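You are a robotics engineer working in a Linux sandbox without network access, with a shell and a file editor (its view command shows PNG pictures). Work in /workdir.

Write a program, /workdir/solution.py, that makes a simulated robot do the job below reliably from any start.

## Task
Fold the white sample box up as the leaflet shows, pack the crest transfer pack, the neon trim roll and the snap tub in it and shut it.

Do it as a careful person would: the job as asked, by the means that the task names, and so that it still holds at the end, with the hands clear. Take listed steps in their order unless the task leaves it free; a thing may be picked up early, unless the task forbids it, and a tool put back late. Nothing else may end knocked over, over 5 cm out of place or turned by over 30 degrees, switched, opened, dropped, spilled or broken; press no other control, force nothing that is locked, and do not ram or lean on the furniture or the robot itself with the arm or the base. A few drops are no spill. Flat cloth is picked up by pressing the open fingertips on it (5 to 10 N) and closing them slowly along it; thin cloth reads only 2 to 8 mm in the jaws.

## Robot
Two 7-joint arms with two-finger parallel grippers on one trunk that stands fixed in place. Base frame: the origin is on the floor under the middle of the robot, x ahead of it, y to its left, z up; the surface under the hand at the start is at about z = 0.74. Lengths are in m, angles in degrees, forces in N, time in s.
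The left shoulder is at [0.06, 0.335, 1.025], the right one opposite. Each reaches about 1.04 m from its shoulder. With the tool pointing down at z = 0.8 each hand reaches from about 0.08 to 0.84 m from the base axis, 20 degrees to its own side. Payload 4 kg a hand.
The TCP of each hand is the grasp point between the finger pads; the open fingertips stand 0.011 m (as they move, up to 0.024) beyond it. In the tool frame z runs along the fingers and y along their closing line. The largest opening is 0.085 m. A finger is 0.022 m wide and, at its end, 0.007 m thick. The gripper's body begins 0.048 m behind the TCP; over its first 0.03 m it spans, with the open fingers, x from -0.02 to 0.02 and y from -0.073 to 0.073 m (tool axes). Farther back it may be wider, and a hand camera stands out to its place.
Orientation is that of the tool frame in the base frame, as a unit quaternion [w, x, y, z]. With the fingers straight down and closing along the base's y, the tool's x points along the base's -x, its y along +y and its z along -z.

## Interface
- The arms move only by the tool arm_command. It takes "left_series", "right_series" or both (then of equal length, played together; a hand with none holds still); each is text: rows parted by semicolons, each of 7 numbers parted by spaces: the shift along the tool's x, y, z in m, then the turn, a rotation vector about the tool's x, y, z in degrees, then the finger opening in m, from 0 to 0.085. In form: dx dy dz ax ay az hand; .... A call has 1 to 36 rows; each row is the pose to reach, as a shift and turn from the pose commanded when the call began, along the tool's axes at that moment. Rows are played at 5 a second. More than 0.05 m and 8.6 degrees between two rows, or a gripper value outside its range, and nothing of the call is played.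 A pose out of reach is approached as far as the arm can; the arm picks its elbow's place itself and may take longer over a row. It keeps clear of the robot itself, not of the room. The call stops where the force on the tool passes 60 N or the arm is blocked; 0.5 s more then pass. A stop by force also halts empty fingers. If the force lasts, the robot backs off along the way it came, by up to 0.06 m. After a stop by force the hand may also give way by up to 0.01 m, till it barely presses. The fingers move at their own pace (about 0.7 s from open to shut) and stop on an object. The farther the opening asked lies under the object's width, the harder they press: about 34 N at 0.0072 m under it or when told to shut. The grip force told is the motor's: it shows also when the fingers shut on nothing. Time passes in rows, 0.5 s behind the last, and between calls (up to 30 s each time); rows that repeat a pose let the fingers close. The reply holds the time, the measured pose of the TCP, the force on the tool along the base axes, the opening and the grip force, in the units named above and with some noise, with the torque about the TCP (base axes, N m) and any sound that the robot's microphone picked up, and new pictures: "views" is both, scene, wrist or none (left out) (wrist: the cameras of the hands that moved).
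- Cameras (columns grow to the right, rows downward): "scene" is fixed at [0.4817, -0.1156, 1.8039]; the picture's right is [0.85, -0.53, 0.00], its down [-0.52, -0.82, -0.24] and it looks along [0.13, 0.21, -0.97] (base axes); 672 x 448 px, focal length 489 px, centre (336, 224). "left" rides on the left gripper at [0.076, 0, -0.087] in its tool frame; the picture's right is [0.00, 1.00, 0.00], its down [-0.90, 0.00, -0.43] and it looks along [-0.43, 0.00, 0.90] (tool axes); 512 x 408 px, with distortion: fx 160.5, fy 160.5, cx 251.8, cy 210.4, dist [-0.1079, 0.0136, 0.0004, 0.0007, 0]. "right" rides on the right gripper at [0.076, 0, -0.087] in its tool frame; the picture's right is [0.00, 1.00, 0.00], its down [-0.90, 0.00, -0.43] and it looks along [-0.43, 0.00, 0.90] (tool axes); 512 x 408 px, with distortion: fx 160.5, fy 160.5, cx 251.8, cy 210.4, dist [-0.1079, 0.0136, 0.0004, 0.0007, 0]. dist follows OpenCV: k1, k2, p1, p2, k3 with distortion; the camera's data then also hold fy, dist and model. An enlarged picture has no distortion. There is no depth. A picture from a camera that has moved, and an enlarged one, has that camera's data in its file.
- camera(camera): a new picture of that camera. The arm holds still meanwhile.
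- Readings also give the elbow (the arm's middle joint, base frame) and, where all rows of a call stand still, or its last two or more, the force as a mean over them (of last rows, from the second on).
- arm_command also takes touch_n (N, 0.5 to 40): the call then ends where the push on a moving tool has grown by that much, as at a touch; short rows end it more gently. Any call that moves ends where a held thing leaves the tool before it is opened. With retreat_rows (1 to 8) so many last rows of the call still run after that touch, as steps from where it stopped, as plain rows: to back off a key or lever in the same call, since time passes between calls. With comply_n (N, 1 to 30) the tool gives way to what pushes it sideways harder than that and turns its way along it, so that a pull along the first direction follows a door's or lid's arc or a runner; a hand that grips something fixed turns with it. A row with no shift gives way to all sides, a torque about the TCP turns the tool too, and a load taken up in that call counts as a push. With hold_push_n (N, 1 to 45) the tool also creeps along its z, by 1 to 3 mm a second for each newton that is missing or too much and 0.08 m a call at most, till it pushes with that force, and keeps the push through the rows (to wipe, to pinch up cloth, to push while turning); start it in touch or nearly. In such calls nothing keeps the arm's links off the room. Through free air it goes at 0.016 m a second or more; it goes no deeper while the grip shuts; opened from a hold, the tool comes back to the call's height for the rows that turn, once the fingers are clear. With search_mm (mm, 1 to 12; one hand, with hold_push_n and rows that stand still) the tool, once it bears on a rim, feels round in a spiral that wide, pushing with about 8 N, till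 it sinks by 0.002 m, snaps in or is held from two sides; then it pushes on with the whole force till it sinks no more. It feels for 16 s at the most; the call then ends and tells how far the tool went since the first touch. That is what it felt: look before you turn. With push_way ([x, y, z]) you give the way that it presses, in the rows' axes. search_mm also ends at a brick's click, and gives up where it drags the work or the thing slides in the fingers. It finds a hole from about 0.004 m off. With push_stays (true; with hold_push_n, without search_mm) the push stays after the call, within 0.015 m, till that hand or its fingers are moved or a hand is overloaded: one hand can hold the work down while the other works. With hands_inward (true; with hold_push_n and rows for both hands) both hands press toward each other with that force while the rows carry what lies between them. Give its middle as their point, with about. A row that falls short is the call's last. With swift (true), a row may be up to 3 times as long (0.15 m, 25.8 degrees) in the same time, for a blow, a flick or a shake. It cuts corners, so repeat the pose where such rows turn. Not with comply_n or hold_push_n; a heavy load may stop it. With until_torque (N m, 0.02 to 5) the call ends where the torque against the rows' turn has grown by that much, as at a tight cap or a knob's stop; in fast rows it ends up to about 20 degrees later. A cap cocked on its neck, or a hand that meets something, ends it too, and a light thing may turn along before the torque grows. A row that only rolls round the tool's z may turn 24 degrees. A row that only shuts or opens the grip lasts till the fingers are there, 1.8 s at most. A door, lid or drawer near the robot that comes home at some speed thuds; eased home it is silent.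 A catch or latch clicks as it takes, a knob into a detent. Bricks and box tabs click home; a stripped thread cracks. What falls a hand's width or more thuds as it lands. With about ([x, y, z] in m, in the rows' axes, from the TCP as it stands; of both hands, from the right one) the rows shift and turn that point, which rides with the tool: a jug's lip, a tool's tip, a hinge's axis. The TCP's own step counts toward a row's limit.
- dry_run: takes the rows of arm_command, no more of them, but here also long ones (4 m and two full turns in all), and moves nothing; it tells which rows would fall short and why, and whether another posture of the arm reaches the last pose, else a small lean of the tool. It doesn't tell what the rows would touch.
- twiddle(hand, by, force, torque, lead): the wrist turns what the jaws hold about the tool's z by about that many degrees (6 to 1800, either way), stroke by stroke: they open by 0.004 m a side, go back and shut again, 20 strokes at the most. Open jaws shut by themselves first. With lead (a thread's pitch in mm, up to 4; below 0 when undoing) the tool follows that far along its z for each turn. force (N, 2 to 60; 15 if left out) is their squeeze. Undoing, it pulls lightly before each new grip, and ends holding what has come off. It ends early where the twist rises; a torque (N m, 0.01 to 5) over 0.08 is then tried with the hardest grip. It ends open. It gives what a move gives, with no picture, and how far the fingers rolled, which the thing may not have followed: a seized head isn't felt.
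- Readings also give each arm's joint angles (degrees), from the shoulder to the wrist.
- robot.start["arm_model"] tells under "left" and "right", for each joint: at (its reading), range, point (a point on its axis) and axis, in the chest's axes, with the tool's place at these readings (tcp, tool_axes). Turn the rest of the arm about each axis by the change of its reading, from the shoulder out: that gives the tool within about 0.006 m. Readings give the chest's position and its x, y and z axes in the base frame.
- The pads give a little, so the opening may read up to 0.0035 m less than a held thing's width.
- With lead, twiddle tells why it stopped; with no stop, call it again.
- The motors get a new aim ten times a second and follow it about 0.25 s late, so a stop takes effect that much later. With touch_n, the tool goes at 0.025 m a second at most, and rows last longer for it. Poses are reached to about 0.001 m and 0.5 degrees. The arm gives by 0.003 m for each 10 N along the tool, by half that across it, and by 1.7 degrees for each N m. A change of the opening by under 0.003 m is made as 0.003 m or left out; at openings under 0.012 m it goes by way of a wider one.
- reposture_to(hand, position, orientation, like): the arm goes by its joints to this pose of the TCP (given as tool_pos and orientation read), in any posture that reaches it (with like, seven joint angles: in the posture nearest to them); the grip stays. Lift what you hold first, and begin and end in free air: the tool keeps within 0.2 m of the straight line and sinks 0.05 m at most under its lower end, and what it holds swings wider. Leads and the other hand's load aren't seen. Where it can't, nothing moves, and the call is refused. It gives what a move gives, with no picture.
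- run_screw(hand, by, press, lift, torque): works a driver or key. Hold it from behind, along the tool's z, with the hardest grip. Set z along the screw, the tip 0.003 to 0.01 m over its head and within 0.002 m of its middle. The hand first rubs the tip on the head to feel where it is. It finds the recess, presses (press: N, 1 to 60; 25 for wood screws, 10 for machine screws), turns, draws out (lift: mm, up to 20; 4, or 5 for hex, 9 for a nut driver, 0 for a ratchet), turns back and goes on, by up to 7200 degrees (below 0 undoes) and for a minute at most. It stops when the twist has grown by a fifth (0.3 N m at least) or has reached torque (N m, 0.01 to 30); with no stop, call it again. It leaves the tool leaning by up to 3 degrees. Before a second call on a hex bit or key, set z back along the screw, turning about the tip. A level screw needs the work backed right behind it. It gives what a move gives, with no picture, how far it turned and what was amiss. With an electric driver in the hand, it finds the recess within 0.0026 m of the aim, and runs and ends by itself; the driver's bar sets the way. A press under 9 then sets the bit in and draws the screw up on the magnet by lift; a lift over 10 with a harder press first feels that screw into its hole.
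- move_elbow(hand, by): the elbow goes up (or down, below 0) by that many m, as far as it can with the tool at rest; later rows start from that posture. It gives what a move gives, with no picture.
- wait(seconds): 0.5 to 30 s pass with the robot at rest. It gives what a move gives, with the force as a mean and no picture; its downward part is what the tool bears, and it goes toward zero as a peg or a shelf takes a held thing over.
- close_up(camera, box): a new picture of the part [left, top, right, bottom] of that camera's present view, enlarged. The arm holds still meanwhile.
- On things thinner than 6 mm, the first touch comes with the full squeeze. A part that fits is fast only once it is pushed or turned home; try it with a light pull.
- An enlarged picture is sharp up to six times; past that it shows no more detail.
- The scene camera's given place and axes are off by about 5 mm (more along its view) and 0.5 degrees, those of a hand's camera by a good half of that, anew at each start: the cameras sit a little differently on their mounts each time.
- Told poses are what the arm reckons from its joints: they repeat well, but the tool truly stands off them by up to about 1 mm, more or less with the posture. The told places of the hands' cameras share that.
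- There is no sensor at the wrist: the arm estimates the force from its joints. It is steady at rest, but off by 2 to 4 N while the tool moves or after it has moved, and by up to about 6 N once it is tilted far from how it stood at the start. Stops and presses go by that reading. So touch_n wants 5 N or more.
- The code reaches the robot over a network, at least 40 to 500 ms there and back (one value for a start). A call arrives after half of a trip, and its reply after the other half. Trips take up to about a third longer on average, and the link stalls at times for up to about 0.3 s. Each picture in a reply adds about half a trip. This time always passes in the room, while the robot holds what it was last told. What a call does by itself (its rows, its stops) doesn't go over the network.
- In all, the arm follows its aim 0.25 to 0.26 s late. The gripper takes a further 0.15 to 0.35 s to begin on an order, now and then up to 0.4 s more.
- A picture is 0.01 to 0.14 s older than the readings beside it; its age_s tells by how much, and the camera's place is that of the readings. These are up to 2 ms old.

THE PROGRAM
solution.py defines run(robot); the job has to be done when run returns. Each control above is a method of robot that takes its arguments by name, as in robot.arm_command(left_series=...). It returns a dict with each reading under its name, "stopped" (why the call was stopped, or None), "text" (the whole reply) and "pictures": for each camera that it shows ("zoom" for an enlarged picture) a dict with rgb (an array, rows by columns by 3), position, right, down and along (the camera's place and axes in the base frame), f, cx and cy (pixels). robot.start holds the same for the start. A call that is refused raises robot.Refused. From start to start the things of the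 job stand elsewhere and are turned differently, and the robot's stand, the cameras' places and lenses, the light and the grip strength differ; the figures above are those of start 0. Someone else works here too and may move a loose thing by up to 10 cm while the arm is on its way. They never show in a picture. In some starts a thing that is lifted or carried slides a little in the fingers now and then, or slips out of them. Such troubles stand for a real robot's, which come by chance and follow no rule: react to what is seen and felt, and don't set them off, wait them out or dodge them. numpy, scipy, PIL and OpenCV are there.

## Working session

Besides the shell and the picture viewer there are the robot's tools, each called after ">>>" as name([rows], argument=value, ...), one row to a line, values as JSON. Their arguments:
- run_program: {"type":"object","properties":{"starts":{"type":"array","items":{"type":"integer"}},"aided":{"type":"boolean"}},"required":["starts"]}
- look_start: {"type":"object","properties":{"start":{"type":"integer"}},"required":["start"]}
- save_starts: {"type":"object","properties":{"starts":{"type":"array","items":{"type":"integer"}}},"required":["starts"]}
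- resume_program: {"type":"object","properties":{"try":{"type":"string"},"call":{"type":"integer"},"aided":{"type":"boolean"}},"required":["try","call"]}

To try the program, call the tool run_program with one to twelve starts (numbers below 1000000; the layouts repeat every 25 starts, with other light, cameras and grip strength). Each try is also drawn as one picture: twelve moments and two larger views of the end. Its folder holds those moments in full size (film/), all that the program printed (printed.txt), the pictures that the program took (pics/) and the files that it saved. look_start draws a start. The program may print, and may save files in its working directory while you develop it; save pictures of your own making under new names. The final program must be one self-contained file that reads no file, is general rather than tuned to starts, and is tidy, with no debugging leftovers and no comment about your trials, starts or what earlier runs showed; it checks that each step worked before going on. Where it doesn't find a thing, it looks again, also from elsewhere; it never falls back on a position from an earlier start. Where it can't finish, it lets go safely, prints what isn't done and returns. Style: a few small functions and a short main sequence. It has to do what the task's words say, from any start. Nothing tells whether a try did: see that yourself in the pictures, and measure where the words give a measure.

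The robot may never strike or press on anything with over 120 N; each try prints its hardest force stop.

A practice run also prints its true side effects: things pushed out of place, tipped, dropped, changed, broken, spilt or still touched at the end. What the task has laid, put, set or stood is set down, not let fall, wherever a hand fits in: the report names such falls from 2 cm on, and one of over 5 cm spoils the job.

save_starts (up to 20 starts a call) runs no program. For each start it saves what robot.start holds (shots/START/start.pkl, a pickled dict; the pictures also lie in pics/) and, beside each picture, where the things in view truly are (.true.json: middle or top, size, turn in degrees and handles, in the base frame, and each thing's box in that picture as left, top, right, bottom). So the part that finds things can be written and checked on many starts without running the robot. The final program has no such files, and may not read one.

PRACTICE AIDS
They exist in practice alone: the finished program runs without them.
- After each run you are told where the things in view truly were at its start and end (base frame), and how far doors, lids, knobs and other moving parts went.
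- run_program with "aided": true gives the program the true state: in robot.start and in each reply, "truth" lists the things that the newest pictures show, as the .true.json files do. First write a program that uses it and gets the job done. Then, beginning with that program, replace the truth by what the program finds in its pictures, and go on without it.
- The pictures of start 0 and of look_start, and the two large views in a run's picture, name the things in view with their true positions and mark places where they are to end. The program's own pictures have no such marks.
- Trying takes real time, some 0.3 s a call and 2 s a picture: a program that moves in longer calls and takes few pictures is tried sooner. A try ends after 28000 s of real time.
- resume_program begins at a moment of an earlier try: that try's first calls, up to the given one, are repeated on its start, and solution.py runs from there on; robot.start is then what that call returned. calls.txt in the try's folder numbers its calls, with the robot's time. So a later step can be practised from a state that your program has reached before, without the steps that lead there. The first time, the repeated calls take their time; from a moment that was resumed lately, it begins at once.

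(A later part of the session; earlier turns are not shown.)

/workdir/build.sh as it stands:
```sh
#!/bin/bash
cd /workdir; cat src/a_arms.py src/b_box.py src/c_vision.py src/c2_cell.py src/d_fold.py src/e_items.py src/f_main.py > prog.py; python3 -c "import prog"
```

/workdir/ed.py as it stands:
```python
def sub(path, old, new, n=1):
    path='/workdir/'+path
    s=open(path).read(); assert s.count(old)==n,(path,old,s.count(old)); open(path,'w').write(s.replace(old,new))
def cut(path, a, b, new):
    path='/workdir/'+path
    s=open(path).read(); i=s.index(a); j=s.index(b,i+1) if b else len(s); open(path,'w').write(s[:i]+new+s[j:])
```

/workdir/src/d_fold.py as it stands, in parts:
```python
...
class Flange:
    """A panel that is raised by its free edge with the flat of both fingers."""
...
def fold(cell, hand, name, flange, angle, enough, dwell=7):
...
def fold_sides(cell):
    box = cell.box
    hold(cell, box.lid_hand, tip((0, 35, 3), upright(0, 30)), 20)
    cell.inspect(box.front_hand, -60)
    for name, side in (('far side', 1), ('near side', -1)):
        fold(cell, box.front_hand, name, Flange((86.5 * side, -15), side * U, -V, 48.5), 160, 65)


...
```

>>> resume_program(try="runs/062_start10", call=81, aided=true)

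```text
start 10: the program ran to its end; ended at 211 s after 23 calls; force stops 0; side effects: sample box is still touched; picture: runs/063_start10/film.png
truly, at the start (base frame, m): white sample box middle [0.619, 0.033, 0.741], turned 32.0 degrees; crest transfer pack middle [0.704, 0.32, 0.751], turned -79.0 degrees; white sample box inside top [0.618, 0.034, 0.743], turned 32.0 degrees; neon trim roll middle [0.689, -0.322, 0.752], turned 8.0 degrees; snap tub middle [0.715, -0.228, 0.755], turned 155.0 degrees; white sample box back wall middle [0.563, 0.122, 0.741], turned to -0.0 degrees (shut 90.0, open 0.0); white sample box lid middle [0.509, 0.208, 0.741], turned to -0.0 degrees (shut 90.0, open 0.0); white sample box left back ear middle [0.469, 0.063, 0.741], turned to 0.0 degrees (shut 90.0, open 0.0); white sample box left lid wing middle [0.422, 0.157, 0.741], turned to 0.0 degrees (shut 90.0, open 0.0); white sample box right back ear middle [0.656, 0.181, 0.741], turned to 0.0 degrees (shut 90.0, open 0.0); white sample box left front ear middle [0.582, -0.117, 0.741], turned to -0.0 degrees (shut 90.0, open 0.0); white sample box right lid wing middle [0.593, 0.264, 0.741], turned to 0.0 degrees (shut 90.0, open 0.0); white sample box left side middle [0.525, -0.026, 0.741], turned to 0.0 degrees (shut 90.0, open 0.0); white sample box lid flap middle [0.458, 0.289, 0.741], turned to 0.0 degrees (shut 90.0, open 0.0); white sample box right side middle [0.713, 0.092, 0.741], turned to -0.0 degrees (shut 90.0, open 0.0); white sample box wall top middle [0.69, -0.08, 0.741], turned to -0.0 degrees (shut 90.0, open 0.0)
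truly, at the end (base frame, m): white sample box middle [0.56, -0.045, 0.741], turned 1.0 degrees; crest transfer pack middle [0.704, 0.32, 0.751], turned -79.0 degrees; white sample box inside top [0.56, -0.043, 0.743], turned 1.0 degrees; neon trim roll middle [0.689, -0.322, 0.752], turned 8.0 degrees; snap tub middle [0.715, -0.228, 0.755], turned 155.0 degrees; white sample box back wall middle [0.558, 0.061, 0.742], turned to 0.0 degrees (shut 90.0, open 0.0); white sample box left front ear middle [0.501, -0.122, 0.768], turned to 93.1 degrees (shut 90.0, open 0.0); white sample box right side middle [0.649, -0.043, 0.765], turned to 82.6 degrees (shut 90.0, open 0.0); white sample box left side middle [0.471, -0.046, 0.766], turned to 84.5 degrees (shut 90.0, open 0.0); white sample box right back ear middle [0.652, 0.062, 0.765], turned to -9.7 degrees (shut 90.0, open 0.0); white sample box left back ear middle [0.46, 0.057, 0.764], turned to -20.2 degrees (shut 90.0, open 0.0); white sample box front wall middle [0.562, -0.151, 0.741], turned to -0.0 degrees (shut 90.0, open 0.0); white sample box wall top middle [0.562, -0.178, 0.742], turned to 0.5 degrees (shut 90.0, open 0.0); white sample box inner wall middle [0.563, -0.205, 0.742], turned to 0.0 degrees (shut 90.0, open 0.0); white sample box right front ear middle [0.622, -0.122, 0.769], turned to 89.9 degrees (shut 90.0, open 0.0); white sample box lid middle [0.556, 0.161, 0.742], turned to -0.0 degrees (shut 90.0, open 0.0)
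truly, parts that move: white sample box back wall turns from 90 (shut) to 0 (open) degrees: -0 at the start, -0 to -0 on the way, 0 at the end; white sample box lid turns from 90 (shut) to 0 (open) degrees: -0 at the start, -0.1 to -0 on the way, -0 at the end; white sample box left back ear turns from 90 (shut) to 0 (open) degrees: 0 at the start, -43.5 to 0 on the way, -20.2 at the end; white sample box left lid wing turns from 90 (shut) to 0 (open) degrees: 0 at the start, 0 to 0 on the way, 0 at the end; white sample box right back ear turns from 90 (shut) to 0 (open) degrees: 0 at the start, -24.7 to 0 on the way, -9.7 at the end; white sample box left front ear turns from 90 (shut) to 0 (open) degrees: -0 at the start, -43.6 to 157 on the way, 93.1 at the end; white sample box right lid wing turns from 90 (shut) to 0 (open) degrees: 0 at the start, 0 to 0 on the way, 0 at the end; white sample box left side turns from 90 (shut) to 0 (open) degrees: 0 at the start, -0.1 to 150.5 on the way, 84.5 at the end
      [-142.8 -104.2  114.5] fs=83 ffe=90 fbe=-10 ns=88 nfe=-20 nbe=-20 (array([557., -46., 741.]), 0.0) r e[-0.4  0.1  0.5] F[ 0.5 -1.6 -0.2] w0.0 l e[ 5.5 -3.7 20. ] F[-2.  -1.1 30.7] w0.0
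      [-122.9 -109.7   34.5] fs=83 ffe=90 fbe=-10 ns=88 nfe=-20 nbe=-20 (array([557., -46., 741.]), 0.0) r e[-0.  -0.   0.2] F[ 1.3 -2.1 -0.8] w0.0 l e[ 5.5 -3.7 20. ] F[-2.1 -0.9 30.9] w0.0
      [-105.6 -120.3   34.5] fs=83 ffe=90 fbe=-10 ns=88 nfe=-6 nbe=-20 (array([557., -46., 741.]), 0.0) r e[-0.3  0.   0.2] F[ 0.3 -2.3 -0.3] w0.0 l e[ 5.5 -3.7 20. ] F[-2.2 -1.  30.9] w0.0
      [ -88.8 -123.4   34.5] fs=83 ffe=90 fbe=-10 ns=90 nfe=16 nbe=-20 (array([557., -46., 741.]), 0.0) r e[ 0.3 -0.5  0.3] F[-0.1 -1.6 -1.7] w0.0 l e[ 5.5 -3.7 20. ] F[-2.1 -1.2 30.6] w0.0
      [ -73.3 -121.4   34.5] fs=83 ffe=90 fbe=-10 ns=92 nfe=36 nbe=-20 (array([557., -46., 741.]), 0.0) r e[0.  0.  0.5] F[ 0.4 -2.  -2. ] w0.0 l e[ 5.5 -3.7 20. ] F[-2.1 -1.3 30.7] w0.0
      [ -57.3 -110.8   34.5] fs=83 ffe=90 fbe=-10 ns=92 nfe=55 nbe=-20 (array([560., -45., 741.]), 1.0) r e[-2.1 -2.3  1.6] F[-6.3 -6.3  3.8] w0.0 l e[ 6.9 -2.4 20.4] F[-0.9  0.8 30.7] w0.0
      [-47.1 -95.9  34.5] fs=83 ffe=90 fbe=-10 ns=91 nfe=88 nbe=-20 (array([560., -45., 741.]), 1.0) r e[-0.6  0.1  0.6] F[ 0.5 -2.   0.5] w0.0 l e[ 7.  -2.3 20.4] F[-1.   0.7 30.5] w0.0
      [-44.  -76.5  34.5] fs=83 ffe=90 fbe=-10 ns=90 nfe=115 nbe=-20 (array([560., -45., 741.]), 1.0) r e[-0.5 -0.7  0.9] F[ 0.8 -1.6 -1. ] w0.0 l e[ 7.  -2.3 20.4] F[-1.1  0.4 30.5] w0.0
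      [-50.5 -56.5  34.5] fs=83 ffe=90 fbe=-10 ns=87 nfe=142 nbe=-20 (array([560., -45., 741.]), 1.0) r e[-0.4  0.1  1.1] F[ 2.8 -0.5 -0.4] w0.0 l e[ 7.  -2.3 20.4] F[-1.1  0.5 30.4] w0.0
      [-56.6 -48.4  34.5] fs=83 ffe=90 fbe=-10 ns=85 nfe=157 nbe=-20 (array([560., -45., 741.]), 1.0) r e[-0.6 -0.4  1. ] F[ 1.5 -2.2  0.8] w0.0 l e[ 7.  -2.3 20.4] F[-1.3  0.9 30.8] w0.0
```

```bash
cd /workdir && python3 - <<'E'
from ed import *
sub('src/d_fold.py',"""    for name, side in (('far side', 1), ('near side', -1)):
        fold(cell, box.front_hand, name, Flange((86.5 * side, -15), side * U, -V, 48.5), 160, 65)""","""    for name, side, angle in (('far side', 1, 161), ('near side', -1, 157)):
        fold(cell, box.front_hand, name, Flange((86.5 * side, -15), side * U, -V, 48.5), angle, 65)""")
E
./build.sh; grep -E "tuck_flap|stand_lid" runs/047_start8/trace.txt | cut -c1-150; tail -24 runs/047_start8/calls.txt | tr '\n' ';'; tail -5 runs/047_start8/detail.txt
```

```text
t=477.0 ['stand_lid'] r e[1.6 1.1 6.9] F[-0.2  2.  11.5] w0.0  
t=481.6 ['stand_lid'] r e[1.5 0.9 6.9] F[-0.5  2.6 11.3] w0.0  
t=607.0 ['stand_lid'] r e[2.3 1.5 6.7] F[ 1.7  3.9 11.7] w0.0  
t=610.4 ['stand_lid'] r e[2.3 1.4 6.8] F[ 1.7  3.9 11.5] w0.0  
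t=615.3 ['tuck_flap'] r e[2.2 1.4 6.8] F[ 1.5  3.7 11.7] w0.0  
t=619.1 ['tuck_flap'] r e[2.2 1.4 6.8] F[ 1.7  4.2 11.2] w0.0  
t=620.7 ['tuck_flap']   
t=622.2 ['tuck_flap']   
t=626.0 ['tuck_flap'] l e[0.1 1.6 1.8] F[-2.5  3.8  5.9] w85.0  
t=630.7 ['tuck_flap']   
t=632.7 ['tuck_flap']   
t=644.0 ['tuck_flap']   
294 603.6 s arm_command;295 604.6 s arm_command;296 607.0 s arm_command;297 610.4 s arm_command;298 615.3 s arm_command;299 619.1 s arm_command;300 620.7 s arm_command;301 622.2 s arm_command;302 626.0 s arm_command;303 626.9 s arm_command;304 627.7 s arm_command;305 628.5 s arm_command;306 629.4 s arm_command;307 630.7 s arm_command;308 632.7 s arm_command;309 641.3 s wait;310 644.0 s arm_command;311 647.6 s arm_command;312 653.1 s wait;313 655.5 s arm_command;314 655.6 s camera;315 655.7 s camera;316 658.9 s arm_command;317 661.5 s arm_command;== shut_lid t=596.7
   seen t=599 r n=111 553.6,-54.4,-0.2 err 0.6,-0.4,-0.2 *bw 37/37
   seen t=656 r n=71 550.4,-56.2,-0.9 err -3.6,-0.2,-0.9 *l 101/95 f 49/85
== withdraw t=655.5
DONE t=662
```

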